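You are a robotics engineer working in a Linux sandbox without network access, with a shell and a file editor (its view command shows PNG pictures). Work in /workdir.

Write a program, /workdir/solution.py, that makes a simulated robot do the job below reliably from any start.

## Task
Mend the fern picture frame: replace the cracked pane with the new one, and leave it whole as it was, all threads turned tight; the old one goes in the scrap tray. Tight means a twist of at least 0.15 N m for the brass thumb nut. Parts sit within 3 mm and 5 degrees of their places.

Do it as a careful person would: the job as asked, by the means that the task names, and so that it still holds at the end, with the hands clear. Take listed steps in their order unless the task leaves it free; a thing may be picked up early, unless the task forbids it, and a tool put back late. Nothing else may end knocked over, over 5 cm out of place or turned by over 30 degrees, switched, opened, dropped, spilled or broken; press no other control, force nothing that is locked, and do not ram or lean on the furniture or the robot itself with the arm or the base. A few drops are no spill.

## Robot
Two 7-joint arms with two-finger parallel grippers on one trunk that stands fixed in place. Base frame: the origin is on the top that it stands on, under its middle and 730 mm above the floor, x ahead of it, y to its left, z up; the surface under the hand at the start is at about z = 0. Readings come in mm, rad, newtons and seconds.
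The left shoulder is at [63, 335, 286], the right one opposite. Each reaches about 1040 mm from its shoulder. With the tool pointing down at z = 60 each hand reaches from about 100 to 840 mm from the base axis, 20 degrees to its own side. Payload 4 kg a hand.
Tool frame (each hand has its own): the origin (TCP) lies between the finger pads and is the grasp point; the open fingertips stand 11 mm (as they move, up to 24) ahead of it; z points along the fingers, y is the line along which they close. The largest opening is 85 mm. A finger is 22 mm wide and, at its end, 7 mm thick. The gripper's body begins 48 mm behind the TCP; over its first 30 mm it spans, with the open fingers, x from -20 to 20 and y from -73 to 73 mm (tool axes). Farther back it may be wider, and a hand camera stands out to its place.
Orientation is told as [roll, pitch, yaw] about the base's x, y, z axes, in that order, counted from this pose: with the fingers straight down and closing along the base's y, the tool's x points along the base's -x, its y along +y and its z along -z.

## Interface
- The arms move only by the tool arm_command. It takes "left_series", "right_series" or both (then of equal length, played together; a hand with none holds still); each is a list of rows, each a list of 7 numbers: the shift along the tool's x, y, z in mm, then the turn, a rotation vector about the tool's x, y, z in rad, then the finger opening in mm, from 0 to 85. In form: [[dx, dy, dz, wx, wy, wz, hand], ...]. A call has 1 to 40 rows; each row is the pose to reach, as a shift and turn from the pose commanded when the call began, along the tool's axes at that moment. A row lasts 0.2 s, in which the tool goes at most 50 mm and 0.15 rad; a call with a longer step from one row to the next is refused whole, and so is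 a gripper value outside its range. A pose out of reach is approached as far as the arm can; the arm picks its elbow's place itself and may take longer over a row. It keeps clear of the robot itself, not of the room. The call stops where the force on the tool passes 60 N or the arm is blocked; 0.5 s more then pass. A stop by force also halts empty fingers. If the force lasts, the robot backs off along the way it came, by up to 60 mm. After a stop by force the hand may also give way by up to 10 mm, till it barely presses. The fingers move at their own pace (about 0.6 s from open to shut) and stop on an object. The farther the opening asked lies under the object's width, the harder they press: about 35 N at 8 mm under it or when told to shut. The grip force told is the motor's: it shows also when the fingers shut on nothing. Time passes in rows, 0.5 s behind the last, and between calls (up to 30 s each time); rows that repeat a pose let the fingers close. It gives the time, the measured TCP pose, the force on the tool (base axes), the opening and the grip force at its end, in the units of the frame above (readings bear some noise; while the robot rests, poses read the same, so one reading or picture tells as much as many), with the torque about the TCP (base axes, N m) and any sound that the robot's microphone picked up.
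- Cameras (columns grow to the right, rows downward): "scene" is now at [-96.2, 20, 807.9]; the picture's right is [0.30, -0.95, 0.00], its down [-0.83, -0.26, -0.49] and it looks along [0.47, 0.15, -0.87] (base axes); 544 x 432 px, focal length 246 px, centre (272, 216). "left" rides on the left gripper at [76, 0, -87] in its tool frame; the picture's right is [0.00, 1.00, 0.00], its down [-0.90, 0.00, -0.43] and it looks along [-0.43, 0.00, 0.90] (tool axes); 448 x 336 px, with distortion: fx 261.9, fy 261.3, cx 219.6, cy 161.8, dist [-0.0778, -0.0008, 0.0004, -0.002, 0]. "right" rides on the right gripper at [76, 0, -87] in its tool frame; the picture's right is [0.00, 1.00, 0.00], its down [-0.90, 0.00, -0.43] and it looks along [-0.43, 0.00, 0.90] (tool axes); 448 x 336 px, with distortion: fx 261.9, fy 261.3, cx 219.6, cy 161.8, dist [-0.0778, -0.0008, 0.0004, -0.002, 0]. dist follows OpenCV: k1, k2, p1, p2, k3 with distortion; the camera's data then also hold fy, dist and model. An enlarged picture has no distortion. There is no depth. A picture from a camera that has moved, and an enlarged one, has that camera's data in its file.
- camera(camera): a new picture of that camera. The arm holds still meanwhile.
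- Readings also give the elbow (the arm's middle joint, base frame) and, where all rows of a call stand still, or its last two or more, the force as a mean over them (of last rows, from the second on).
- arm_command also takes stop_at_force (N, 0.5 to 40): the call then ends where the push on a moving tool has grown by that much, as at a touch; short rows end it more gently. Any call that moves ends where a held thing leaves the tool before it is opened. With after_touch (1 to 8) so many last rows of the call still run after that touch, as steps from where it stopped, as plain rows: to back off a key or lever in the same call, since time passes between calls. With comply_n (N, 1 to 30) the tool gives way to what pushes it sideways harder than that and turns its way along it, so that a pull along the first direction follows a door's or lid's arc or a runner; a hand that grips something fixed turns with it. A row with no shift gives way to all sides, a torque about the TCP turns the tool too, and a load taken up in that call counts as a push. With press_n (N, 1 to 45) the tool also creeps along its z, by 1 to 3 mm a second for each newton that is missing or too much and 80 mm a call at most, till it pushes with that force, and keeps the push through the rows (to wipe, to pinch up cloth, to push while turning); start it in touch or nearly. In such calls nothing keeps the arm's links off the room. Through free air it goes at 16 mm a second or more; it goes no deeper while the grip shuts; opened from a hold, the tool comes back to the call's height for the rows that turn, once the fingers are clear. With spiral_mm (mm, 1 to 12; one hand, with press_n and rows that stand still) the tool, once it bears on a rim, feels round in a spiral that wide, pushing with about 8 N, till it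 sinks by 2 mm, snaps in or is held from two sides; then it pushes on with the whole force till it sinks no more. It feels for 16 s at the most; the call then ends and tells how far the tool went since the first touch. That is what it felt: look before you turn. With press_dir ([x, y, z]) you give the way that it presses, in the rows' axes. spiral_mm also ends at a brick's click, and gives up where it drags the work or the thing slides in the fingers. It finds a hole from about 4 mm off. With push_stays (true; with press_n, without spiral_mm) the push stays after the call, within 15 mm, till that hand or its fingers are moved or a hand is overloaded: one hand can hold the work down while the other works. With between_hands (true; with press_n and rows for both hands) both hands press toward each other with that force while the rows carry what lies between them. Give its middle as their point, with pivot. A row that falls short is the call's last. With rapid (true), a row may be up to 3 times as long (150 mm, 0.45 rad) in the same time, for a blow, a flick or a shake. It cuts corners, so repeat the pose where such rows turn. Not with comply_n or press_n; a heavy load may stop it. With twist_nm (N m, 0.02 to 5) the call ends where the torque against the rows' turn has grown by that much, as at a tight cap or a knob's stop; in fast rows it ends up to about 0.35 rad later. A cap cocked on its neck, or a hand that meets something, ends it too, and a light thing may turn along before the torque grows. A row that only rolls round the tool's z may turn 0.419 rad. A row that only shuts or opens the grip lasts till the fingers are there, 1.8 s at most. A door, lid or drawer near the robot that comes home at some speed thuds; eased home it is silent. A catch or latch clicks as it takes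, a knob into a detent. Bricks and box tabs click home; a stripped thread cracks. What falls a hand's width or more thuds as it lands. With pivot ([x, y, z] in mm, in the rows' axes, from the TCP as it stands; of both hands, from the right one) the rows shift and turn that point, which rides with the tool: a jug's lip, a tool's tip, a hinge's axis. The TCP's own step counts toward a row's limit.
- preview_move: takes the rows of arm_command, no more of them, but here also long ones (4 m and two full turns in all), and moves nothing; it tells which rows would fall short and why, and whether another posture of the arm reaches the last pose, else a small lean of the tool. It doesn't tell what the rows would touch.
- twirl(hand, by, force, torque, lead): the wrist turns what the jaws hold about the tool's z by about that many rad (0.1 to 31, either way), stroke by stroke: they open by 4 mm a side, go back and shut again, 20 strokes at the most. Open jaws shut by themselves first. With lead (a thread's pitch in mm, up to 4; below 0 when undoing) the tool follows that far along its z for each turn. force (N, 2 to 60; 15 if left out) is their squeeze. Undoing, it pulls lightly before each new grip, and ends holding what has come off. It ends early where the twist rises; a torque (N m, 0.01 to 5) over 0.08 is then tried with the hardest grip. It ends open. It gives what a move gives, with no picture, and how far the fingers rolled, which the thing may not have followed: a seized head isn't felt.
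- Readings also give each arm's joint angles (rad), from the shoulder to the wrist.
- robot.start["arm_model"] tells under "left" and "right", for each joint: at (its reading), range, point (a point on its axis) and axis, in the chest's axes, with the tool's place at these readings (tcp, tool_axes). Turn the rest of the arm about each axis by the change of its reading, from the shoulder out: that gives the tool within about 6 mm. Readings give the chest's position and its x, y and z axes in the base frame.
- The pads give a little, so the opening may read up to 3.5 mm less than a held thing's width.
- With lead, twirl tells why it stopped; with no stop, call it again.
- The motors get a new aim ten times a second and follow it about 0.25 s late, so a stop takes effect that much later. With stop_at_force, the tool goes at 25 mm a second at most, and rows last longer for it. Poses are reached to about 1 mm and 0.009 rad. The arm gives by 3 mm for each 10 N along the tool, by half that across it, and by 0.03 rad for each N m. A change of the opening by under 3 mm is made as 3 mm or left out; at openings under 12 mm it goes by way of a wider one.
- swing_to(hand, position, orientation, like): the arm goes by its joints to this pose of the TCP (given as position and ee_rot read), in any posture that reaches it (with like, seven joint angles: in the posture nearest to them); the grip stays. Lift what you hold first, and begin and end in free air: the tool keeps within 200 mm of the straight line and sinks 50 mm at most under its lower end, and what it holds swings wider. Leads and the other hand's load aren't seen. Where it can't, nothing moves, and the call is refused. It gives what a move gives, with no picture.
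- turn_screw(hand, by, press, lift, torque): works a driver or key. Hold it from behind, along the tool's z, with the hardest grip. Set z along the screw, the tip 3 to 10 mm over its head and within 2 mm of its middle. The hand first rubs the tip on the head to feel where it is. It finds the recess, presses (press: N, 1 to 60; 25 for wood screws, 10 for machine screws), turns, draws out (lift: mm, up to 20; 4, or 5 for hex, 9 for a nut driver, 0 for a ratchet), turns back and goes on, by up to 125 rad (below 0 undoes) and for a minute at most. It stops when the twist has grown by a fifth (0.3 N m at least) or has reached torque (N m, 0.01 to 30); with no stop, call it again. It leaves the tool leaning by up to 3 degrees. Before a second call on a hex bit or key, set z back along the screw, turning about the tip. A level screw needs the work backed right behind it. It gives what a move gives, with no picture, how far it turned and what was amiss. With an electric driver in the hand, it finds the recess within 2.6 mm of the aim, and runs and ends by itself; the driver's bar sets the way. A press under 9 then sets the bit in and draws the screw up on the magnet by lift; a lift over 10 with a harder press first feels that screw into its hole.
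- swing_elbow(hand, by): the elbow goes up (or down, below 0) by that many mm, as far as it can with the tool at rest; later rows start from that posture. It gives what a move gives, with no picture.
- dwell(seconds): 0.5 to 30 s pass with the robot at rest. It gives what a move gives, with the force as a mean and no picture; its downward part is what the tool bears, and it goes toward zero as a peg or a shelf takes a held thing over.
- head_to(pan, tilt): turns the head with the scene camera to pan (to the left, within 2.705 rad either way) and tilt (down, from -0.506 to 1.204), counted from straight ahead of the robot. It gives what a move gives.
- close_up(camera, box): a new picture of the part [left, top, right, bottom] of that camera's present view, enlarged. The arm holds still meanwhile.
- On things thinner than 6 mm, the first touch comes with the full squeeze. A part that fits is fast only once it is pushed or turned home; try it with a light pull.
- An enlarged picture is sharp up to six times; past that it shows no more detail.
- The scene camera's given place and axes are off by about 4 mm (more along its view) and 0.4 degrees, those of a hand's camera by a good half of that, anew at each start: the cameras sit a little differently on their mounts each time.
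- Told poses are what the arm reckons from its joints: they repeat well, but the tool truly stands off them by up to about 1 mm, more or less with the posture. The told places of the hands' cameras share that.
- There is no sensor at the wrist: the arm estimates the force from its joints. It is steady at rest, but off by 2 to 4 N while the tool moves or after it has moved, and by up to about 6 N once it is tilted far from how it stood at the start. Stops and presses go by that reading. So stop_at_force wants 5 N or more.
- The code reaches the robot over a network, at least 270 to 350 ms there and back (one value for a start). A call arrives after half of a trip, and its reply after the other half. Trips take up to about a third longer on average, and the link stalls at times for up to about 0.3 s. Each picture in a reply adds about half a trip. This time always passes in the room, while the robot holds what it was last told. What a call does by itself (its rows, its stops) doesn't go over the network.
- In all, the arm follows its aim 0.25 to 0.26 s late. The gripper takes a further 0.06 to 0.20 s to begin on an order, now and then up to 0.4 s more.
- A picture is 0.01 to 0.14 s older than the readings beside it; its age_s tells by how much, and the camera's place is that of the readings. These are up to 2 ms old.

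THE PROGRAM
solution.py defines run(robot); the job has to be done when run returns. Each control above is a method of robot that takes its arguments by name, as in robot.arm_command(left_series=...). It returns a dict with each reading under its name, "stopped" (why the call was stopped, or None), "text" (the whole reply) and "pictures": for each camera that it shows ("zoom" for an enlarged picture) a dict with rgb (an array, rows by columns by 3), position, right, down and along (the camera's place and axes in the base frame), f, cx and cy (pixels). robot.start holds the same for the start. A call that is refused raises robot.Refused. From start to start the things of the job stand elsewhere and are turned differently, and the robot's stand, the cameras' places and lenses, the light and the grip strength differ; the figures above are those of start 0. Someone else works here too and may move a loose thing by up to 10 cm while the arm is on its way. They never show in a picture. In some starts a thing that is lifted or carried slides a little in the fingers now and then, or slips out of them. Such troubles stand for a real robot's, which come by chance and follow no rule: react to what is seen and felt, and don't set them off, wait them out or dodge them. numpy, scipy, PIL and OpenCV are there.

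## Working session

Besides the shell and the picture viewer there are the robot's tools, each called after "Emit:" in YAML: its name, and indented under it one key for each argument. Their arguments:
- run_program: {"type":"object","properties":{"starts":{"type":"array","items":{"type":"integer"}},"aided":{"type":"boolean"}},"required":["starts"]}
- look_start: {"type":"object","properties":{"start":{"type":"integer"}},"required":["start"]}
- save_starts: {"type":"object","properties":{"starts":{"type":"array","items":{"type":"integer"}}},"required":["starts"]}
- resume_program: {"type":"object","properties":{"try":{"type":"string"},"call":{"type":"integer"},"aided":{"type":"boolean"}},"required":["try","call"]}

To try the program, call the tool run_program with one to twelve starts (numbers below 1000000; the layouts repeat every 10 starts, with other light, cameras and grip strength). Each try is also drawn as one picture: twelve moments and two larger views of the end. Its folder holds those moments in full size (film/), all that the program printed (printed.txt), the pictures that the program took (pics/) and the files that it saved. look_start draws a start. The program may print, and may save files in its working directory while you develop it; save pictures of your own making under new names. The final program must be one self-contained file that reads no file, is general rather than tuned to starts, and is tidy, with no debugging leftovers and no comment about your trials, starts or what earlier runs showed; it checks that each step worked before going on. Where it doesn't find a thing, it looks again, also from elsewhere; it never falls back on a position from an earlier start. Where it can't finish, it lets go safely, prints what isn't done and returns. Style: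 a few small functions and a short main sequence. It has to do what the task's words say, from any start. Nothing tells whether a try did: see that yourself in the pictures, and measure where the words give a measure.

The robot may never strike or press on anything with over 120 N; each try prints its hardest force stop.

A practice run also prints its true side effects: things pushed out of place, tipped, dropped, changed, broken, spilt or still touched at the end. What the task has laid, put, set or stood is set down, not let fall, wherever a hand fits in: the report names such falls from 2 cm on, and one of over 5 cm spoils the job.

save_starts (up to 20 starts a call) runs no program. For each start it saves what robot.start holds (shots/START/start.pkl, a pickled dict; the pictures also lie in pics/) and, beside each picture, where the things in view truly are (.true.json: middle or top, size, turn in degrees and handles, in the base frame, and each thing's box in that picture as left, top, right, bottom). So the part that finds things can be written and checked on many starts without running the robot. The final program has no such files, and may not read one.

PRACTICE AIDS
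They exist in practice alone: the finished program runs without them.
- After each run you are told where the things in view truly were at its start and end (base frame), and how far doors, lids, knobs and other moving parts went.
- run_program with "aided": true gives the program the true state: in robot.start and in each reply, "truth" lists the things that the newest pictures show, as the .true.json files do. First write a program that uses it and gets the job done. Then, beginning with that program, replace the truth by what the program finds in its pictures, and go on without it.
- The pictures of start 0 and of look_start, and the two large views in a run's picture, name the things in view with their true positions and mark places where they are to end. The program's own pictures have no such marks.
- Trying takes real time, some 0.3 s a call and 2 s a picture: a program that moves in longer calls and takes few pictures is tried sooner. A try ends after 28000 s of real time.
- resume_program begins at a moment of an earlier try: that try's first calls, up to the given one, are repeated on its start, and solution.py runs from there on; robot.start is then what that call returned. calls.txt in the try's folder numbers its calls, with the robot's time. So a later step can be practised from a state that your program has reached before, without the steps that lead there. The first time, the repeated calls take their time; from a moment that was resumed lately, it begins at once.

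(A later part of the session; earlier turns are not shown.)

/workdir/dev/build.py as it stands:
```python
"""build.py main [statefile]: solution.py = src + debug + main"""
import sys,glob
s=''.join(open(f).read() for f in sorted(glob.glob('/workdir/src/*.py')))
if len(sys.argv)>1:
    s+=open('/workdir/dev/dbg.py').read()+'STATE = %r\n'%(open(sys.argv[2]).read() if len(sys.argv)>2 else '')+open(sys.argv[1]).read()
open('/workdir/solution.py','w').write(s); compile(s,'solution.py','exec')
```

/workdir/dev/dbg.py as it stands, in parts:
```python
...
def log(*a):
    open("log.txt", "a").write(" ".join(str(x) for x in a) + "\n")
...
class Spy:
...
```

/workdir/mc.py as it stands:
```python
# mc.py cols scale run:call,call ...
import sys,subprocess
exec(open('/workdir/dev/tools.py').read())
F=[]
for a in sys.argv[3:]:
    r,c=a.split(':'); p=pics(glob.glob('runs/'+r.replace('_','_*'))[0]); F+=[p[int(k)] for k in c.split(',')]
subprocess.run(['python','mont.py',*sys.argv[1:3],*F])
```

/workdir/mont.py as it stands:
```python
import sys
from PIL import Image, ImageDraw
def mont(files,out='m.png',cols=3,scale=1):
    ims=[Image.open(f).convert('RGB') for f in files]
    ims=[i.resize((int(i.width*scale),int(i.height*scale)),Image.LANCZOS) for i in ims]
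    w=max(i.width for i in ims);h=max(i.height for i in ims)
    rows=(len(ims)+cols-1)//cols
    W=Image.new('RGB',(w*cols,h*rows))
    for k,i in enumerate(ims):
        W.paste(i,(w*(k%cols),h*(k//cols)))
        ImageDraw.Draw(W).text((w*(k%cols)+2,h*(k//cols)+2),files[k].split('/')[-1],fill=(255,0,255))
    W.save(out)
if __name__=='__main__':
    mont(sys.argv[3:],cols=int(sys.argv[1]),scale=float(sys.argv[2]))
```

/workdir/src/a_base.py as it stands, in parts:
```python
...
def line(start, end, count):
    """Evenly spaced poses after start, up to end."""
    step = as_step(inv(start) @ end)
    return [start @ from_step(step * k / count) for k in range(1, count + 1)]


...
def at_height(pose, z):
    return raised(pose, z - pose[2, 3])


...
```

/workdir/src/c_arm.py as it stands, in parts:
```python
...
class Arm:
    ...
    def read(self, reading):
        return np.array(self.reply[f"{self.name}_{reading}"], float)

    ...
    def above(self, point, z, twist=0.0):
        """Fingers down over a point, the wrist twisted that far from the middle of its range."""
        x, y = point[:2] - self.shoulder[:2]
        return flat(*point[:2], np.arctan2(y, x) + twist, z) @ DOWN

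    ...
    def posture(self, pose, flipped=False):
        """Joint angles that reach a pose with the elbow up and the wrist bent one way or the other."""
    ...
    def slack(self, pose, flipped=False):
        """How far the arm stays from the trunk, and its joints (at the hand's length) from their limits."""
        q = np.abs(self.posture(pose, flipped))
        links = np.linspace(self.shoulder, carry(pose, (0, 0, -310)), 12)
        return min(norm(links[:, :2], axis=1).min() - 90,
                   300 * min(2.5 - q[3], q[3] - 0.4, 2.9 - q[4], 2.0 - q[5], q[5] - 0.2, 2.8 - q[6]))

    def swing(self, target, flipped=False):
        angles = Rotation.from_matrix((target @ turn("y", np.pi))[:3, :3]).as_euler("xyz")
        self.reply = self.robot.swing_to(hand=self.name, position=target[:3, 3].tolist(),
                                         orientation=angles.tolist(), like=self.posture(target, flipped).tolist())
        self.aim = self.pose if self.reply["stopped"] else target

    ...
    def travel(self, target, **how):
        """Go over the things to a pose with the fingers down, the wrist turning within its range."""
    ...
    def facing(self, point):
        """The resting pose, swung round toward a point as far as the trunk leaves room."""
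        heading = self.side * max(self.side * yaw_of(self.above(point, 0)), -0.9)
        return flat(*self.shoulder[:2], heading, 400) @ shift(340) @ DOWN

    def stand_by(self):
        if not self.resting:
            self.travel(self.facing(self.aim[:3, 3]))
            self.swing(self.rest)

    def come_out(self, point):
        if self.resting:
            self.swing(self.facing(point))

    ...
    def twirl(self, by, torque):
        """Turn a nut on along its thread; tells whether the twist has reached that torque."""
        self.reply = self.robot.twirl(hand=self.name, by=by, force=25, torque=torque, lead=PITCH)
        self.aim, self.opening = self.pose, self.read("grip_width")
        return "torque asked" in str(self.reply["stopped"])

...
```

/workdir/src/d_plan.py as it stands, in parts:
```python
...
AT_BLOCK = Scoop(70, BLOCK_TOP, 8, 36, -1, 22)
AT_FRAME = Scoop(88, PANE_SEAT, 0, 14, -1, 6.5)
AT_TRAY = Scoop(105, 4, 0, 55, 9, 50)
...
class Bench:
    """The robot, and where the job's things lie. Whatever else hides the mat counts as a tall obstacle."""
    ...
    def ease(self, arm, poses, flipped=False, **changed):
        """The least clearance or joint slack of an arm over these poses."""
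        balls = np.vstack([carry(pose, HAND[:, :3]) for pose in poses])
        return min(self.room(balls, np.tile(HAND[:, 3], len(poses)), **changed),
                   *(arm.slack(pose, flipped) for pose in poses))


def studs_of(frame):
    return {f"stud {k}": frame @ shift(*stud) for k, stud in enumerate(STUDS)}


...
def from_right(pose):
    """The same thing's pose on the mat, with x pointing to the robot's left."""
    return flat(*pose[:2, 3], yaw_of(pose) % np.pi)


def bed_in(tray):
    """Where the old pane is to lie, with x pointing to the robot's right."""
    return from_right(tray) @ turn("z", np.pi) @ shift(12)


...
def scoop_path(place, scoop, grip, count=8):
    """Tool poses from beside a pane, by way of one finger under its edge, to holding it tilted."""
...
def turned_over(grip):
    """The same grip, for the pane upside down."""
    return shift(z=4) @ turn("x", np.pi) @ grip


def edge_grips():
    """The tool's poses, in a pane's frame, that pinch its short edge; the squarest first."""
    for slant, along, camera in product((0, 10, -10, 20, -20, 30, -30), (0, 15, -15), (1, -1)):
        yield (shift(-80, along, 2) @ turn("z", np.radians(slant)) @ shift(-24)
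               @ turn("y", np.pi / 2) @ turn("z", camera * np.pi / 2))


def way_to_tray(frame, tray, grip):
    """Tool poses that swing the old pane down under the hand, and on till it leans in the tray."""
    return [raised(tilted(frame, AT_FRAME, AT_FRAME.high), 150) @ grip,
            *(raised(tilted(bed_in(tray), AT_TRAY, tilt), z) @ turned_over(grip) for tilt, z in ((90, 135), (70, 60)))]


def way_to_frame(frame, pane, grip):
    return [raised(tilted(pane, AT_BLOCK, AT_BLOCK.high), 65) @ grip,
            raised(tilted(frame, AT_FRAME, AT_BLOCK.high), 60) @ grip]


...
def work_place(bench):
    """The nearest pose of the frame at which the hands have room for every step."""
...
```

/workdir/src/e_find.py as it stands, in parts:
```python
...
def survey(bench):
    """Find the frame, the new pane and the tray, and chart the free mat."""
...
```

View /workdir/m.png

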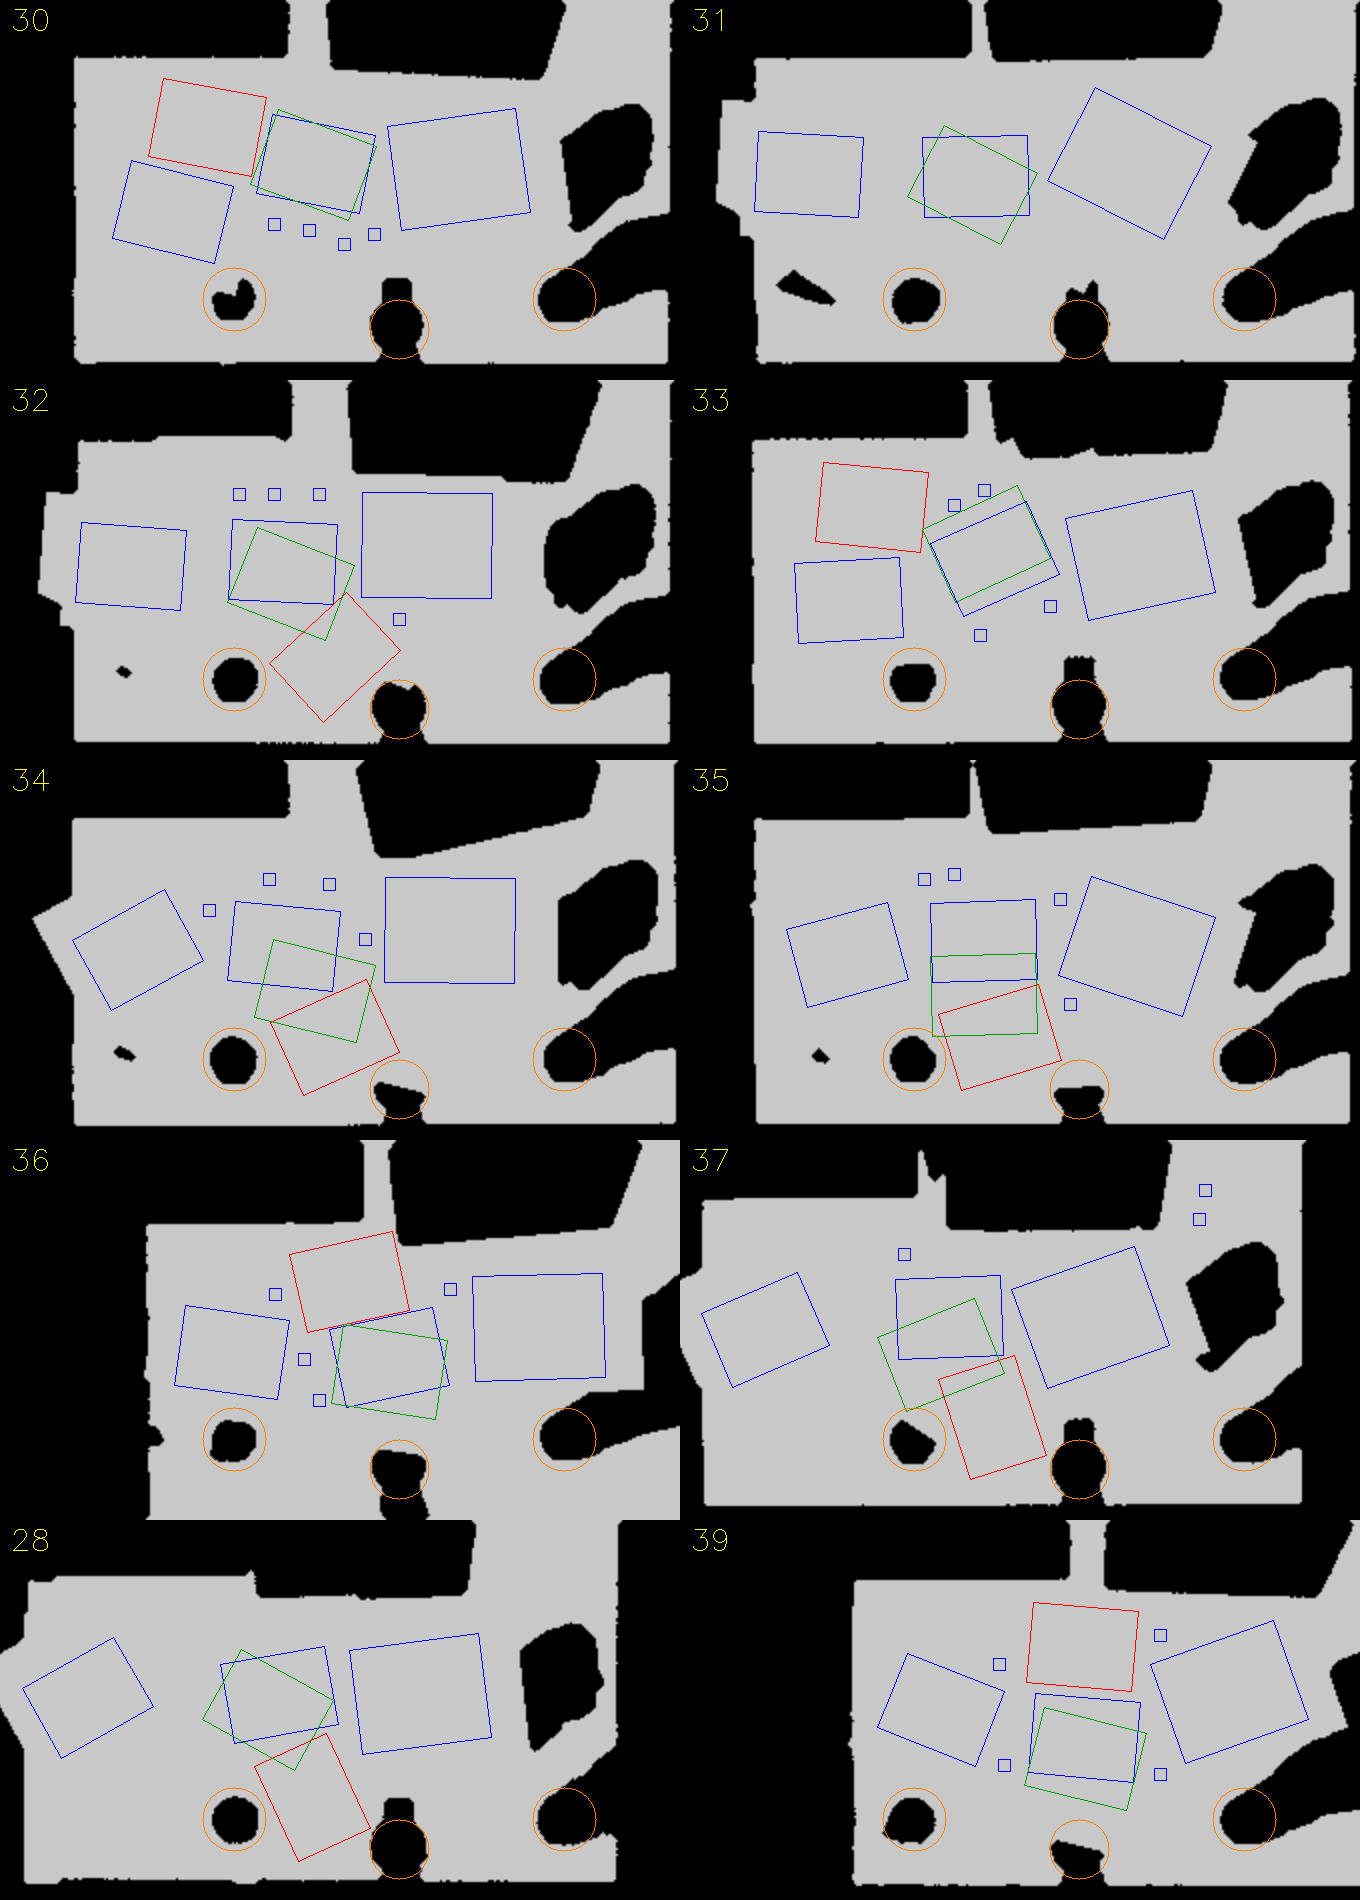

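```bash
cd /workdir && grep work_place runs/015_start31/log.txt; ./lq 015_31 21 70 150 | grep -v " T \(nut\|oak\|crack\)" | head -n 62
```

```text
   > work_place [305.65 215.     0.     0.     0.    92.85]
 > fit 1.0 [290.79 216.44 71.49 0. 0. 62.93]
22 r 2 t 56.4 [231.7,246.5,126.7] [-0.3,-1.3,1.1] [0.2,-0.07,-0.08] 44.4 0.0 
23 r 6 sf=12 t 58.5 [231.4,246.5,97.4] [-0.6,0.6,0.9] [-0.29,0.07,0.05] 44.4 0.1 
24 r 1 t 59.7 [231.8,246.3,97.9] [1.8,0.5,2.9] [-0.6,0.36,0.08] 28.1 30.4 
25 r 28 t 66.1 [240.2,207.8,98.1] [-3.1,2.3,3.8] [-0.47,-0.24,-0.87] 30.7 34.8 
 T fern picture [306. 208. 46.] -92.0 0
26 r 1 t 67.4 [240.2,207.5,96.6] [-0.1,1.3,1.4] [-0.28,-0.04,0.08] 44.1 0.0 
27 r 4 t 69.2 [240.2,207.2,160.6] [-0.1,2.3,0.0] [-0.33,0.1,-0.15] 44.1 0.0 
28 r 2 t 71.0 [266.0,213.3,191.5] [-0.7,-0.1,-0.2] [-0.07,0.03,0.19] 85.3 0.1 
 > fit 1.0 [305.91 207.1 71.56 0. 0. 88.17]
=== FAILED slide_frame
=== FAILED make_room
=== step make_room
=== step slide_frame
30 r 1 t 72.6 [266.0,208.4,191.0] [-0.2,2.8,-1.0] [-0.42,0.12,0.03] 85.3 0.0 
 > fit 1.0 [306.13 206.77 71.3 0. 0. 88.19]
32 r 2 t 74.9 [240.1,208.3,127.6] [1.3,0.4,-0.5] [-0.14,0.16,-0.06] 44.7 0.0 
33 r 6 sf=12 t 77.0 [240.0,208.9,96.6] [-0.7,1.8,1.7] [-0.14,-0.04,0.2] 44.7 0.0 
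34 r 1 t 78.5 [240.1,209.2,97.2] [0.1,1.5,2.4] [-0.27,0.04,0.34] 28.1 33.8 
35 r 8 t 80.9 [240.6,206.8,97.4] [0.0,-1.3,0.6] [-0.16,-0.2,-0.86] 29.6 34.5 
36 r 1 t 82.3 [240.2,208.2,97.7] [-1.7,1.2,1.7] [-0.25,-0.2,0.0] 44.4 0.0 
37 r 4 t 84.8 [240.4,208.1,159.3] [-1.5,0.8,-0.1] [-0.25,-0.13,0.06] 44.4 0.1 
38 r 2 t 86.5 [266.0,213.1,190.0] [-0.2,2.2,-0.1] [-0.38,-0.06,0.05] 85.3 0.0 
 > fit 1.0 [306.36 207.55 71.52 0. 0. 90.86]
=== FAILED slide_frame
=== FAILED make_room
=== step make_room
=== step slide_frame
40 r 1 t 88.1 [267.0,206.9,190.8] [-1.7,2.3,-0.5] [-0.38,-0.2,-0.03] 85.3 0.0 
 > fit 1.0 [306.32 207.44 71.41 0. 0. 90.85]
42 r 2 t 89.9 [239.9,206.6,127.1] [0.5,0.8,-0.3] [-0.14,0.04,-0.05] 44.4 0.1 
43 r 6 sf=12 t 92.0 [240.0,206.4,96.3] [0.3,2.4,2.9] [-0.4,0.1,0.04] 44.4 0.1 
44 r 1 t 93.4 [240.5,206.6,96.7] [-0.2,1.5,1.1] [-0.12,-0.2,0.1] 28.1 31.2 
45 r 8 t 95.9 [240.7,207.3,96.5] [-1.8,-1.2,3.3] [-0.29,-0.17,-1.13] 29.3 34.7 
46 r 1 t 97.3 [239.7,207.9,96.7] [-0.1,1.6,0.8] [-0.19,-0.04,0.0] 44.4 0.0 
47 r 4 t 99.0 [240.3,207.4,159.6] [-1.5,0.6,-1.5] [-0.18,-0.21,0.16] 44.4 0.1 
48 r 2 t 100.3 [266.7,213.4,190.7] [-0.1,-0.5,0.7] [-0.14,0.08,-0.07] 85.3 0.1 
 > fit 1.0 [306.49 207.6 71.51 0. 0. 90.95]
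=== FAILED slide_frame
=== FAILED make_room
=== step make_room
=== step slide_frame
50 r 1 t 102.1 [267.3,206.9,190.2] [-0.2,2.4,0.7] [-0.45,0.06,0.04] 85.3 0.0 
 > fit 1.0 [306.22 207.43 71.32 0. 0. 90.91]
52 r 2 t 104.4 [240.4,206.2,126.6] [-0.5,1.5,1.4] [-0.27,0.01,0.07] 44.4 0.1 
53 r 6 sf=12 t 106.6 [240.4,206.1,96.5] [1.2,2.9,1.8] [-0.43,0.2,0.02] 44.4 0.1 
54 r 1 t 107.8 [240.7,206.3,96.9] [1.4,2.7,2.6] [-0.42,0.27,0.31] 28.1 32.2 
55 r 8 t 110.3 [240.8,207.2,96.9] [-2.0,-3.2,1.5] [-0.16,-0.2,-0.93] 29.3 34.7 
56 r 1 t 111.5 [240.4,208.2,96.6] [-0.2,0.5,-0.2] [-0.09,-0.03,0.06] 44.4 0.1 
57 r 4 t 113.2 [240.0,208.0,159.8] [-0.8,0.2,-0.1] [-0.25,-0.25,0.14] 44.4 0.1 
58 r 2 t 114.9 [266.3,212.8,190.4] [-0.1,0.9,-0.3] [-0.11,0.04,0.0] 84.7 0.0 
 > fit 1.0 [306.36 207.72 71.6 0. 0. 90.99]
=== FAILED slide_frame
=== FAILED make_room
=== step make_room
=== step slide_frame
60 r 1 t 116.6 [266.7,206.7,190.9] [1.4,2.1,0.1] [-0.35,0.25,0.01] 84.7 0.1 
 > fit 1.0 [306.46 207.44 71.46 0. 0. 91. ]
62 r 2 t 118.9 [240.6,206.7,126.5] [1.3,0.1,-0.1] [0.09,0.23,0.13] 44.1 0.0 
63 r 6 sf=12 t 121.0 [240.8,206.5,96.0] [-2.4,4.3,2.3] [-0.62,-0.35,0.2] 44.1 0.2 
64 r 1 t 122.4 [240.8,206.6,96.2] [-2.5,3.8,2.9] [-0.77,-0.34,0.13] 28.1 33.1 
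65 r 4 t 124.1 [241.1,207.0,96.1] [-1.2,-2.3,0.4] [-0.14,-0.08,-0.91] 29.3 35.4 
```

```bash
cd /workdir && for s in 30 33 34; do echo "### $s"; grep -n "=== step\|=== checkpoint" runs/015_start$s/log.txt | grep -B1 "pane" | grep -v "^--" | cut -d' ' -f2-3 | tr '\n' ';'; echo; done; ./lg 015_30 "step put_on_new" 200 | sed -E 's/ +/ /g' | head -n 42
```

```text
### 30
checkpoint 195;step scrap_old_pane;checkpoint 223;step put_on_new_pane;checkpoint 236;step put_on_new_pane;checkpoint 247;step put_on_new_pane;checkpoint 258;step put_on_new_pane;checkpoint 269;step put_on_new_pane;
### 33
checkpoint 192;step scrap_old_pane;checkpoint 220;step put_on_new_pane;
### 34
checkpoint 200;step scrap_old_pane;checkpoint 211;step scrap_old_pane;checkpoint 222;step scrap_old_pane;checkpoint 233;step scrap_old_pane;checkpoint 257;step put_on_new_pane;
=== step put_on_new_pane
224 arm_c r 3 t 700.4 [323.8,-115.9,400.3] [0.8,-0.4,0.3] [0.08,0.14,0.13] 85.2 0.1 [ 0.6 0.1 -0.1 1.5 0. 1.6 -0. ] 
225 swing r 0 t 702.9 [399.1,-298.5,400.6] [0.5,1.3,0.1] [-0.13,0.09,0.2] 85.2 0.1 [ 0.1 0.1 0. 1.5 -0. 1.6 0. ] 
226 swing l 0 t 706.0 [338.1,525.5,399.8] [-0.4,-1.0,1.3] [0.14,-0.06,-0.11] 85.2 0.1 [-0.7 0.1 -0.1 1.5 0. 1.6 -0. ] 
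227 arm_c l 4 t 707.6 [256.3,468.3,284.0] [-0.6,0.9,2.7] [-0.17,-0.02,-0.09] 85.2 0.0 [-0.7 -0.1 -0.1 2.1 -0. 1.2 0. ] 
 > fit 1.0 [237.98 456.99 63.29 0. 0. 76.1 ]
229 arm_c l 4 t 709.7 [338.3,526.2,400.3] [-1.1,-1.7,1.1] [0.09,-0.19,-0.08] 85.2 0.1 [-0.7 0.1 -0.1 1.5 0. 1.6 -0. ] 
230 swing l 0 t 712.9 [59.8,670.7,399.8] [3.1,-2.4,1.8] [0.3,0.49,-0.21] 85.2 0.0 [-1.6 0.1 0. 1.5 -0. 1.6 0. ] 
 > choose_pane_grip [-103.64 10.83 2. -90. 0. -80. ] False
231 arm_c r 3 t 714.3 [398.5,-298.5,299.8] [1.8,1.0,-0.4] [-0.24,0.12,-0.02] 85.2 0.0 [ 0.1 0.1 0. 1.8 -0. 1.3 0. ] 
232 swing r 0 t 719.5 [204.3,350.1,299.8] [-0.5,-0.5,0.3] [0.05,-0.1,-0.02] 85.2 0.0 [ 1.2 0.5 -0. 1.7 -1.4 0.2 -0.1] 
233 arm_c r 5 t 721.6 [204.4,349.7,138.1] [0.7,-1.3,1.0] [-0.07,-0.05,0.18] 60.5 0.2 [ 1.5 0.8 0.4 1.9 -2.4 0.6 0.7] 
 > fit 0.31 [238.51 457.29 64. 0. 0. 76.15]
 > still_there False
235 arm_c r 5 t 724.1 [204.3,349.5,300.3] [-0.2,-0.3,0.6] [-0.12,-0.07,-0.17] 60.5 0.0 [ 1.3 0.5 0.1 1.7 -1.5 0.3 -0.1] 
236 swing r 0 t 729.5 [398.3,-298.5,400.1] [2.4,1.0,-1.3] [-0.22,0.46,0.08] 60.5 0.0 [ 0.1 0.1 0.1 1.5 -0. 1.6 0. ] 
=== FAILED put_on_new_pane
=== checkpoint 236 after call 236
=== step put_on_new_pane
237 swing l 0 t 732.9 [337.0,527.8,399.9] [-1.7,0.0,1.9] [-0.06,-0.02,-0.01] 85.2 0.0 [-0.7 0.1 -0. 1.5 0. 1.6 -0. ] 
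238 arm_c l 4 t 734.7 [258.6,472.0,284.2] [0.7,-1.4,0.5] [0.11,0.23,-0.13] 85.2 0.0 [-0.7 -0.1 -0. 2. -0. 1.2 0. ] 
 > fit 1.0 [238.36 456.94 63.5 0. 0. 76.11]
240 arm_c l 4 t 736.8 [336.3,527.0,399.7] [-0.5,-0.3,-0.8] [-0.12,0.05,-0.04] 85.2 0.0 [-0.6 0.1 -0. 1.5 -0. 1.6 0. ] 
241 swing l 0 t 740.2 [60.0,670.0,400.0] [0.6,-0.2,0.8] [0.11,0.15,-0.07] 85.2 0.0 [-1.5 0.1 0.1 1.5 -0. 1.6 0. ] 
 > choose_pane_grip [-103.64 10.83 2. -90. 0. -80. ] False
242 arm_c r 3 t 741.7 [398.3,-298.1,300.2] [1.2,1.0,-0.5] [-0.32,0.11,0.3] 60.5 0.0 [ 0.1 0.1 0.1 1.8 -0. 1.3 0. ] 
243 swing r 0 t 746.9 [204.7,349.5,299.9] [0.3,0.0,0.1] [0.09,-0.07,0.0] 60.5 0.0 [ 1.2 0.5 -0. 1.7 -1.4 0.2 -0.1] 
244 arm_c r 5 t 749.0 [204.7,349.8,138.2] [-0.3,-0.6,0.0] [0.01,0.0,-0.15] 60.5 0.1 [ 1.5 0.8 0.4 1.9 -2.4 0.6 0.7] 
 > fit 0.32 [238.29 457.17 64. 0. 0. 76.26]
 > still_there False
246 arm_c r 5 t 751.5 [205.4,349.3,300.1] [0.8,-0.3,-0.2] [0.15,-0.13,-0.04] 60.5 0.0 [ 1.3 0.5 0.1 1.7 -1.5 0.3 -0.1] 
247 swing r 0 t 756.8 [398.1,-298.8,400.6] [0.6,1.3,0.7] [-0.14,0.12,0.1] 60.5 0.1 [ 0.2 0.1 0.1 1.5 -0. 1.6 0. ] 
=== FAILED put_on_new_pane
=== checkpoint 247 after call 247
=== step put_on_new_pane
248 swing l 0 t 760.1 [337.0,526.6,400.4] [-1.5,0.1,1.0] [-0.05,-0.11,-0.03] 85.2 0.0 [-0.6 0.1 0. 1.5 0. 1.6 -0. ] 
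249 arm_c l 4 t 761.8 [258.8,471.6,283.5] [-0.5,0.6,2.4] [-0.14,0.1,-0.1] 85.2 0.0 [-0.6 -0.1 0. 2.1 0. 1.2 -0. ] 
 > fit 1.0 [238.67 457.06 63.68 0. 0. 76.12]
251 arm_c l 4 t 763.8 [337.1,527.3,399.9] [-0.3,-1.0,0.8] [0.03,0.04,-0.14] 85.2 0.0 [-0.6 0.1 0. 1.5 0. 1.6 0. ] 
252 swing l 0 t 767.3 [59.8,669.8,400.0] [1.3,-0.8,1.1] [0.21,0.21,-0.11] 85.2 0.0 [-1.4 0.1 0.1 1.5 -0. 1.6 0. ] 
 > choose_pane_grip [-103.64 10.83 2. -90. 0. -80. ] False
253 arm_c r 3 t 768.7 [398.8,-298.5,299.8] [0.4,0.9,-0.2] [-0.23,-0.11,0.06] 60.5 0.0 [ 0.2 0.1 0.1 1.8 -0. 1.3 0. ] 
```

```bash
cd /workdir && grep -E "^(25|35) " runs/015_start31/log.txt | cut -c1-700; ./lq 015_33 220 240 200 | head -n 14; ./lq 015_34 200 233 120 | grep -A3 -B1 "fit 0\.[0-6]"; ./lq 015_34 270 300 140| tail -n 22; python mc.py 3 1 015_30:234 015_34:209,220
```

```text
25 arm_c r 28 t 66.1 [240.2,207.8,98.1] [-3.1,2.3,3.8] [-0.47,-0.24,-0.87] 30.7 34.8 [ 1.1  0.8 -0.4  1.3  0.3  1.   0.2]  
35 arm_c r 8 t 80.9 [240.6,206.8,97.4] [0.0,-1.3,0.6] [-0.16,-0.2,-0.86] 29.6 34.5 [ 1.1  0.8 -0.4  1.3  0.3  1.   0.2]  
 > search 0.95 [ 313.06 -142.7 4. 0. 0. 102.46]
=== step put_on_new_pane
221 r 3 t 731.4 [319.4,-110.3,400.1] [0.8,-0.8,1.6] [-0.04,-0.06,0.06] 84.7 0.0 
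222 swing r 0 t 733.7 [398.9,-298.3,399.7] [0.5,0.0,1.0] [-0.18,0.12,0.09] 84.7 0.1 
223 swing l 0 t 737.1 [321.6,547.7,400.1] [1.4,-1.9,-0.6] [0.22,0.16,0.1] 85.1 0.0 
224 l 4 t 739.0 [239.0,479.3,283.5] [-0.3,-1.6,-0.9] [0.23,-0.14,0.13] 85.1 0.0 
 > fit 1.0 [220.56 462.01 64.19 0. 0. 92.86]
226 l 4 t 741.5 [321.7,548.0,400.3] [0.9,-0.5,1.3] [0.16,0.11,0.06] 85.1 0.0 
227 swing l 0 t 744.8 [59.7,670.1,399.6] [0.7,-1.4,0.6] [0.23,0.07,0.05] 85.1 0.0 
 > choose_pane_grip [-103.64 4.17 2. -90. 0. -100. ] True
228 r 3 t 746.5 [398.5,-298.6,299.1] [1.9,0.5,1.2] [-0.33,0.13,0.16] 84.7 0.0 
229 swing_to REFUSED it found no way there; nothing moved
=== RAISED put_on_new_pane Refused('it found no way there; nothing moved')
 orientation=angles.tolist(), like=self.posture(target, flipped).tolist())
281 r 7 sf=10 t 879.6 [292.9,124.2,91.4] [1.8,-1.8,0.4] [-0.2,0.15,0.56] 4.0 38.5 
 T new pane [287. 233. 80.] -95.0 6
282 l 10 t 882.6 [366.3,183.9,400.1] [-0.3,1.7,-1.7] [-0.44,0.05,-0.12] 85.2 0.1 
283 swing l 0 t 888.7 [59.8,669.8,400.2] [-0.9,2.3,0.4] [-0.3,-0.12,-0.05] 85.2 0.0 
284 r 1 t 889.8 [293.0,124.3,92.7] [2.4,-1.1,-1.3] [-0.18,0.12,0.56] 4.0 38.5 
285 r 1 t 891.5 [293.0,124.4,91.9] [2.2,-0.9,-0.9] [-0.05,0.11,0.53] 13.9 0.9 
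286 r 8 t 894.0 [294.4,135.9,93.9] [3.0,-1.9,0.9] [-0.32,0.18,0.68] 60.1 0.1 
 T new pane [288. 232. 69.] -95.0 0
287 r 11 t 897.1 [290.2,92.2,101.9] [1.5,0.6,1.0] [-0.23,0.19,0.44] 60.1 0.0 
288 r 5 t 899.8 [289.9,92.6,300.8] [1.7,-1.3,1.3] [-0.32,0.08,0.42] 60.1 0.0 
289 swing r 0 t 907.7 [398.2,-298.1,399.7] [2.6,-0.7,-1.0] [0.18,0.53,-0.11] 60.1 0.1 
290 swing r 0 t 911.1 [271.2,-63.6,399.5] [1.0,-3.4,0.3] [0.63,0.12,-0.06] 60.1 0.0 
291 r 10 t 914.1 [296.1,256.3,219.2] [1.1,-1.3,-0.9] [0.27,0.03,-0.13] 84.9 0.0 
 > fit 1.0 [286.69 232.72 -0.73 0. 0. 84.39]
 > search 0.74 [286.02 225.98 63.77 1.23 -2.4 83.93]
 > seated False
=== RAISED put_on_new_pane Unfinished('the new pane does not sit on the studs')
<run_path>.Unfinished: the new pane does not sit on the studs
294 l 1 t 916.4 [60.2,669.8,400.3] [-0.9,2.5,0.5] [-0.31,-0.1,-0.07] 85.2 0.0 
295 l 9 sf=15 t 919.0 [59.9,669.8,444.9] [-0.7,2.6,-0.5] [-0.49,-0.13,-0.16] 85.2 0.0 
296 r 1 t 920.1 [295.9,256.5,219.8] [1.3,-0.8,-1.1] [0.26,0.04,-0.07] 84.9 0.0 
297 r 9 sf=15 t 922.8 [296.4,256.5,264.7] [1.0,-1.3,-2.1] [0.25,0.14,-0.25] 84.9 0.0 
```

```bash
cd /workdir && ./lq 015_34 200 256 140 | grep -v "swing\|T nut" | head -n 70;  python mc.py 2 1.5 015_30:234 015_34:293
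```

```text
 > fit 1.0 [104.8 130.21 0.08 0. 0. 114.33]
=== step scrap_old_pane
201 r 2 t 666.3 [127.4,79.9,161.4] [2.9,-0.7,-2.6] [0.31,0.46,-0.06] 85.2 0.0 
202 r 8 t 669.6 [353.9,-68.6,290.4] [1.0,-0.7,0.6] [0.17,0.14,-0.15] 85.2 0.2 
 > fit 1.0 [320.53 -99.57 0.69 0. 0. 89.35]
204 r 9 t 673.6 [303.6,266.7,262.2] [1.4,-3.3,-0.8] [0.58,-0.03,-0.12] 85.2 0.0 
 > fit 1.0 [286.33 232.35 -0.7 0. 0. 84.32]
 > choose_pane_grip [-103.64 -4.17 2. -90. 0. -80. ] False
206 r 1 t 676.0 [302.5,268.1,301.3] [0.6,-3.7,0.4] [0.61,0.03,0.15] 85.2 0.0 
208 r 5 t 686.2 [283.0,98.3,139.4] [0.1,0.0,1.5] [-0.35,-0.09,0.16] 60.5 0.1 
 > fit 0.73 [290.61 231.84 0. 0. 0. 84.43]
 > still_there False
210 r 5 t 688.7 [282.7,97.9,300.1] [0.9,-1.5,-0.5] [-0.08,0.1,0.28] 60.5 0.1 
=== FAILED scrap_old_pane
=== step scrap_old_pane
213 r 4 t 699.2 [356.1,-68.0,290.0] [0.9,-2.4,0.1] [0.31,0.07,-0.17] 85.2 0.0 
 > fit 1.0 [320.35 -99.7 0.58 0. 0. 89.35]
215 r 9 t 703.4 [301.3,268.0,260.3] [1.2,-0.5,0.0] [0.12,0.23,-0.15] 85.2 0.0 
 > fit 1.0 [286.55 232.34 -0.78 0. 0. 84.37]
 > choose_pane_grip [-103.64 -4.17 2. -90. 0. -80. ] False
217 r 1 t 706.0 [300.4,267.9,299.8] [1.0,-1.1,-0.4] [0.3,0.21,-0.1] 85.2 0.2 
219 r 5 t 715.4 [282.6,98.0,140.5] [2.1,0.0,-0.1] [-0.09,0.09,0.43] 60.5 0.0 
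 > fit 0.75 [290.48 231.5 0. 0. 0. 84.41]
 > still_there False
221 r 5 t 718.6 [283.1,97.9,299.0] [1.3,-0.3,-1.7] [-0.05,-0.1,0.32] 60.5 0.0 
=== FAILED scrap_old_pane
=== step scrap_old_pane
224 r 4 t 730.2 [355.0,-68.2,290.5] [0.3,-3.0,-2.6] [0.52,-0.04,-0.13] 85.2 0.1 
 > fit 1.0 [320.5 -99.61 0.61 0. 0. 89.37]
226 r 9 t 733.6 [300.3,267.9,260.3] [0.9,-2.4,0.6] [0.45,0.16,-0.03] 85.2 0.1 
 > fit 1.0 [286.27 232.43 -0.49 0. 0. 84.35]
 > choose_pane_grip [-103.64 -4.17 2. -90. 0. -80. ] False
228 r 1 t 735.3 [300.7,267.5,299.7] [0.2,-0.8,-1.3] [0.27,-0.08,-0.14] 85.2 0.1 
230 r 5 t 744.1 [282.7,98.3,139.9] [1.5,-0.3,2.8] [-0.35,0.02,0.54] 60.5 0.1 
 > fit 0.73 [290.59 231.89 0. 0. 0. 84.44]
 > still_there False
232 r 5 t 747.3 [282.8,98.1,299.2] [-0.2,-0.6,0.0] [0.05,0.02,0.13] 60.5 0.0 
=== FAILED scrap_old_pane
=== step scrap_old_pane
235 r 4 t 758.9 [355.9,-69.3,289.7] [0.8,-1.8,-0.3] [0.2,0.11,-0.22] 85.2 0.0 
 > fit 1.0 [320.52 -99.77 0.37 0. 0. 89.35]
237 r 9 t 762.2 [300.0,267.4,260.0] [-0.1,-2.7,-0.9] [0.43,-0.07,-0.08] 85.2 0.0 
 > fit 0.99 [286.53 232.45 -0.78 0. 0. 84.35]
 > choose_pane_grip [-103.64 -4.17 2. -90. 0. -80. ] False
239 r 1 t 763.9 [300.0,267.0,300.0] [2.1,-2.0,0.7] [0.27,0.32,-0.1] 85.2 0.0 
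241 r 5 t 772.7 [283.0,97.6,139.4] [2.2,0.7,0.4] [-0.24,0.05,0.59] 60.5 0.0 
 > fit 0.76 [290.39 231.65 0. 0. 0. 84.45]
 > still_there True
243 r 18 sf=15 t 777.8 [280.6,140.8,90.8] [1.6,-2.2,0.0] [0.03,0.11,0.36] 60.5 0.0 
244 r 8 t 780.2 [280.9,130.0,91.0] [2.5,0.5,-0.8] [-0.09,0.03,0.62] 14.3 0.3 
 T cracked pane [288. 233. 77.] -95.0 5
245 r 1 t 781.5 [280.8,129.9,90.7] [2.7,-0.3,0.1] [-0.1,0.09,0.69] 4.0 38.7 
246 r 15 sf=15 t 785.5 [280.4,129.3,135.7] [1.1,-0.4,-2.6] [-0.06,0.01,0.3] 4.0 39.2 
 T cracked pane [288. 232. 123.] -95.0 7
247 r 40 t 794.4 [324.6,-84.3,180.1] [1.4,-0.8,-4.0] [0.16,0.29,-0.17] 4.0 39.2 
 T cracked pane [ 322. -151. 100.] 89.0 130
248 r 5 t 796.2 [325.1,-84.2,165.3] [1.1,1.1,-2.0] [0.12,0.11,-0.02] 4.0 38.9 
 T cracked pane [ 322. -151. 86.] 89.0 130
249 r 1 t 797.5 [325.2,-84.0,165.1] [0.8,1.8,-0.9] [-0.03,0.07,0.0] 13.9 0.9 
250 r 8 t 800.7 [324.7,-37.8,49.5] [2.0,0.6,-1.9] [0.05,0.5,-0.35] 60.1 0.1 
 T cracked pane [ 323. -124. 16.] 90.0 175
251 r 11 t 804.5 [331.3,-9.3,77.6] [1.4,-1.3,-2.5] [0.1,0.41,-0.4] 59.5 0.1 
 T cracked pane [ 323. -124. 6.] 90.0 180
252 r 6 t 806.8 [330.5,-9.5,300.4] [0.9,-0.6,-3.1] [-0.08,0.32,-0.28] 59.5 0.0 
255 r 4 t 815.1 [355.8,-68.2,289.2] [-0.1,-1.5,0.1] [0.24,-0.1,-0.01] 85.2 0.1 
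 > fit 1.0 [ 320.54 -100.74 0.58 0. 0. 89.26]
```

View /workdir/m.png

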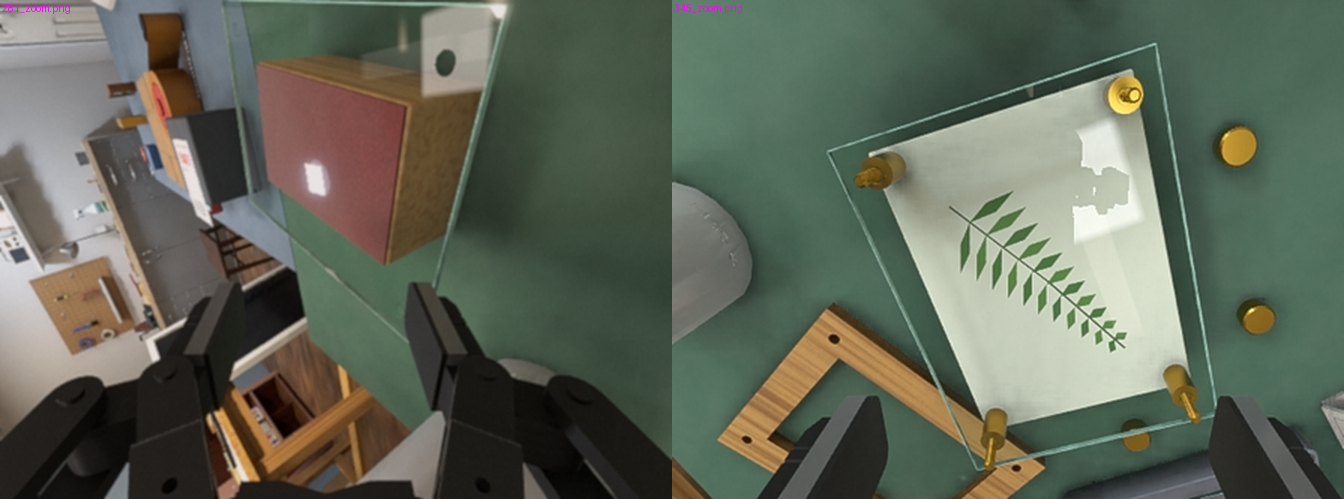

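```bash
cd /workdir && ./lq 015_36 252 296 130 | grep -v "swing\|T nut" | head -n 75
```

```text
 > fit 0.99 [224.92 21.16 -0.04 0. 0. 102.53]
253 r 2 t 789.0 [213.2,74.7,160.5] [0.5,-0.6,-0.7] [0.06,0.05,0.02] 84.7 0.0 
254 r 6 t 791.1 [363.8,153.7,120.0] [-0.1,0.2,-1.1] [-0.15,0.03,0.06] 84.7 0.0 
 > fit 1.0 [375.06 100.54 0.37 0. 0. 102.55]
256 r 2 t 793.3 [355.4,189.0,55.9] [0.0,0.0,0.7] [-0.05,-0.1,0.12] 44.0 0.1 
257 r 6 sf=12 t 795.3 [355.7,188.8,26.2] [0.4,-1.2,0.0] [0.14,0.06,0.18] 44.0 0.0 
258 r 1 t 796.7 [355.7,188.7,26.5] [-0.6,-0.4,-0.3] [-0.2,-0.26,0.06] 28.1 35.0 
259 r 7 t 798.9 [355.8,189.2,159.6] [-0.1,-0.8,-0.3] [0.0,0.03,-0.07] 18.1 0.1 stopped in row 7 (right hand): the held thing left 
260 r 1 t 800.3 [355.9,189.4,159.6] [0.0,-0.1,-1.0] [-0.14,0.01,-0.02] 44.0 0.2 
261 r 6 t 802.3 [225.1,20.4,191.2] [1.0,-1.0,1.2] [0.09,0.26,0.01] 85.1 0.2 
 > search 0.16 [230.47 26.6 58.14 10.51 2.49 102.37]
 > seated False
=== FAILED put_on_rim
=== step put_on_rim
263 r 3 t 804.2 [212.5,74.7,119.9] [-0.6,-0.6,-0.1] [0.1,-0.08,0.14] 85.1 0.0 
 > fit 0.99 [224.72 21.13 -0.28 0. 0. 102.52]
265 r 2 t 806.0 [213.0,73.7,160.2] [-0.8,0.4,-0.1] [-0.23,-0.17,-0.05] 85.1 0.0 
266 r 6 t 808.1 [363.2,154.2,120.2] [0.4,-0.1,-0.1] [-0.03,-0.04,0.11] 85.1 0.1 
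 > fit 0.52 [380.9 101.59 0.3 0. 0. 102.62]
 > spot oak 1.0183426 [372. 136. 0. 0. 0. 102.]
 > fit 0.99 [373.35 135.62 0.14 0. 0. 102.68]
268 r 2 t 810.2 [363.4,153.3,160.1] [-0.2,-0.4,-1.2] [0.18,-0.1,-0.07] 85.1 0.1 
269 r 2 t 811.4 [341.9,184.7,199.8] [-0.4,0.3,0.0] [-0.05,-0.12,0.08] 85.1 0.1 
 > fit 1.0 [373.13 135.53 0.53 0. 0. 102.67]
271 r 4 t 813.6 [353.3,224.4,56.1] [0.8,0.3,0.5] [-0.08,0.05,-0.08] 44.0 0.1 
272 r 6 sf=12 t 815.6 [352.0,229.1,34.9] [-0.9,2.1,11.1] [0.17,0.19,0.07] 45.5 2.8 
273 r 1 t 817.0 [354.1,228.9,36.4] [0.6,2.0,12.2] [-0.09,0.33,-0.05] 19.6 2.0 
274 r 1 t 819.2 [354.6,228.4,36.6] [-0.3,0.7,0.1] [-0.06,-0.01,0.04] 44.4 0.1 
=== FAILED put_on_rim
=== step put_on_rim
275 r 7 t 821.5 [352.7,224.4,160.5] [-0.9,-0.1,-0.6] [-0.04,-0.11,-0.06] 44.4 0.0 
276 r 9 t 824.2 [236.6,-32.9,120.0] [-0.2,-1.4,0.1] [0.1,0.01,0.13] 85.1 0.0 
 > fit 0.99 [224.92 21.47 -0.68 0. 0. 102.53]
278 r 2 t 825.9 [236.6,-32.0,160.6] [0.6,0.1,0.4] [0.02,0.07,0.01] 85.1 0.1 
279 r 6 t 827.9 [385.1,82.9,120.5] [-0.3,-1.7,0.4] [0.18,-0.15,0.08] 85.1 0.1 
 > fit 0.66 [375.21 126.5 0.01 0. 0. 101.42]
 > spot oak 1.0739856 [376. 120. 0. 0. 0. 102.]
 > fit 0.99 [376.71 119.38 -0.17 0. 0. 101.44]
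281 r 3 t 830.2 [394.5,30.7,56.2] [0.3,0.4,-0.3] [-0.03,0.01,0.03] 44.0 0.1 
282 r 6 sf=12 t 832.2 [394.6,30.1,25.9] [-0.4,-0.3,-1.5] [0.03,-0.04,0.2] 44.0 0.0 
283 r 1 t 833.6 [394.9,30.1,26.2] [-1.4,-1.0,4.8] [-0.14,0.04,0.22] 28.1 34.5 
284 r 7 t 835.9 [393.8,30.3,160.3] [-0.1,0.1,-1.5] [-0.14,0.03,-0.02] 28.1 34.9 
285 r 11 t 838.9 [244.2,-68.0,131.5] [1.3,-0.1,-1.1] [-0.2,0.34,0.01] 28.1 35.1 
 > search 0.9 [223.89 20.5 99.35 5.05 1.66 102.21]
 > search 0.86 [224.79 21.16 105.32 -0. 0.11 102.33]
287 r 2 t 841.1 [244.9,-67.1,127.3] [-1.3,-0.5,-1.1] [0.02,-0.16,0.04] 28.1 34.4 
 > search 0.85 [225.05 21.86 99.21 1.35 0.29 102.34]
 > search 0.85 [225.24 21.97 101.12 -0. 0.11 102.37]
289 r 9 sf=10 t 844.6 [245.5,-67.1,110.7] [-0.7,-0.6,-0.5] [-0.09,-0.14,0.04] 28.1 34.5 
 > search 0.85 [225.74 21.91 83.34 0.29 0.13 102.39]
 > search 0.85 [225.64 21.97 84.52 -0. 0.11 102.49]
291 r 7 sf=10 t 847.8 [245.6,-66.9,97.6] [-0.2,-0.5,-1.3] [-0.15,-0.08,0.1] 28.1 35.3 
292 r 1 t 849.2 [245.6,-66.9,97.3] [-0.6,0.4,-0.3] [-0.14,-0.1,0.13] 44.4 0.0 
293 r 4 t 850.8 [245.2,-67.2,160.0] [1.8,0.6,-1.1] [-0.18,0.26,0.02] 44.4 0.0 
294 r 3 t 852.7 [224.4,21.7,191.3] [0.2,-1.4,-0.4] [0.25,-0.12,0.03] 85.1 0.1 
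 > search 0.99 [225.28 22.12 71.29 0.04 0.34 102.41]
 > seated True
=== step put_on_nut 0
296 r 12 t 856.6 [139.6,160.5,120.1] [-0.1,-1.5,-0.4] [0.2,0.0,0.11] 85.1 0.1 
```

```bash
cd /workdir && ./lq 015_35 260 292 150 | grep -v "swing" | grep -B22 -A2 "FAILED put_on_nut"
```

```text
 T oak rim [297. 193. 106.] -88.0 0
 > search 0.86 [296.7 193.09 100.06 0.05 0.11 91.92]
 > search 0.85 [296.79 193.14 100.7 0.06 0. 91.87]
266 r 9 sf=10 t 806.8 [299.4,101.6,109.7] [-1.2,0.5,0.8] [-0.17,-0.25,0.2] 28.1 38.9 
 T oak rim [296. 193. 89.] -88.0 0
 > search 0.87 [296.19 192.49 82.65 0.03 0.18 91.93]
 > search 0.86 [296.36 192.63 83.88 0.06 -0.11 91.81]
268 r 7 sf=10 t 810.0 [299.4,102.0,97.2] [-0.1,-0.6,0.7] [0.18,-0.01,-0.01] 28.1 38.4 
 T oak rim [296. 193. 77.] -88.0 0
269 r 1 t 811.2 [299.3,102.1,97.1] [-0.1,-0.6,0.4] [0.07,0.07,0.0] 44.5 0.0 
270 r 4 t 812.8 [299.6,101.9,160.9] [1.5,1.8,-0.4] [-0.23,0.13,0.02] 44.5 0.1 
271 r 3 t 814.2 [296.0,193.2,190.7] [-0.2,0.7,1.3] [-0.03,-0.15,0.15] 85.0 0.1 
 > search 0.99 [296.4 192.84 70.85 -0. 0.15 91.99]
 > seated True
=== step put_on_nut 0
273 r 5 t 816.6 [431.3,251.0,122.8] [-0.7,-0.2,3.7] [-0.04,-0.31,0.0] 85.0 0.3 
 > nuts_seen [array([430.8 , 250.44, 0. ])]
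275 r 2 t 818.7 [430.5,250.8,46.9] [0.1,0.9,2.2] [-0.15,-0.18,0.13] 35.5 0.1 
276 r 4 sf=12 t 820.3 [430.5,250.4,26.3] [-0.6,-1.3,0.5] [0.21,-0.26,0.2] 35.5 0.0 
277 r 1 t 821.7 [430.6,250.6,27.1] [-0.7,-0.8,1.1] [0.16,-0.3,0.2] 22.6 34.3 
278 r 7 t 823.9 [430.6,250.1,160.0] [-2.2,0.4,0.4] [0.08,-0.55,0.06] 22.6 0.1 
 T nut [430. 250. 130.] -80.0 1
=== FAILED put_on_nut 0
=== step put_on_nut 0
279 r 2 t 825.9 [430.2,250.4,119.4] [0.4,-0.9,0.7] [0.3,-0.31,0.03] 85.0 0.0 ['heard: thud']
```

```bash
cd /workdir && cat dev/ed.py && cat > dev/m5.py <<'E'
def grips_all(bench, frame, old, enough):
    arm, tray, pane, frame = bench.right, bench.things["tray"], from_right(bench.things["pane"]), from_right(frame)
    bare = dict(frame=None, tray=None, pane=None, base=frame, **studs_of(frame))
    for grip, flipped in product(edge_grips(), (False, True)):
        if bench.ease(arm, scoop_path(frame, AT_FRAME, grip, 2), flipped, frame=None, tray=None) < enough: continue
        if old: way, end = way_to_tray(frame, tray, grip), scoop_path(bed_in(tray), AT_TRAY, turned_over(grip), 3)
        else: way, end = way_to_frame(frame, pane, grip), scoop_path(pane, AT_BLOCK, grip, 3)
        if (bench.ease(arm, end, flipped, **bare) >= enough and all(arm.slack(pose, flipped) >= enough for pose in way + line(*way[:2], 6))):
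            yield grip, flipped
def run(robot):
    from itertools import islice
    bench=Bench(Spy(robot)); survey(bench); place=work_place(bench); arm=bench.right; arm.stand_by()
    def tr(T,fl):
        try: arm.swing(T,fl); return 'stop' if arm.reply['stopped'] else 'ok'
        except robot.Refused: return 'NO'
    for old in (True,False):
        for grip,fl in list(islice(grips_all(bench,place,old,9),8))[::2]:
            path=scoop_path(from_right(place),AT_FRAME,grip) if old else scoop_path(from_right(bench.things['pane']),AT_BLOCK,grip)
            T=at_height(path[0],300); out=[]
            for via in (at_height(arm.rest,300),arm.facing(T[:3,3])):
                out.append(tr(via,False)); out.append(tr(T,fl)); out.append(np.round(np.abs(arm.read('joint angles')-arm.posture(T,fl)).max(),1)); out.append(tr(via,False)); out.append('|')
            log('RES',old,fl,np.round(arm.posture(T,fl),1),*out)
    arm.swing(arm.rest)
    for arm,p in ((bench.right,(233,300,0)),(bench.left,(340,325,0))):
        arm.come_out(np.array(p)); arm.travel(arm.above(np.array(p),170,2.0))
        for by in (400,-120,400):
            arm.reply=bench.robot.swing_elbow(hand=arm.name,by=by); log('EL',arm.read('elbow'))
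        arm.stand_by()
    r=robot.twirl(hand='right',by=0.5,force=25,torque=.25,lead=1); log(list(r))
E
python dev/build.py dev/m5.py
```

```text
def sub(p,*pairs):
    s=open(p).read()
    for a,b in pairs:
        assert a in s,(p,a); s=s.replace(a,b)
    open(p,'w').write(s)
def between(p,a,b,new):
    s=open(p).read(); i=s.index(a); j=s.index(b,i) if b else len(s)
    open(p,'w').write(s[:i]+new+s[j:])
```

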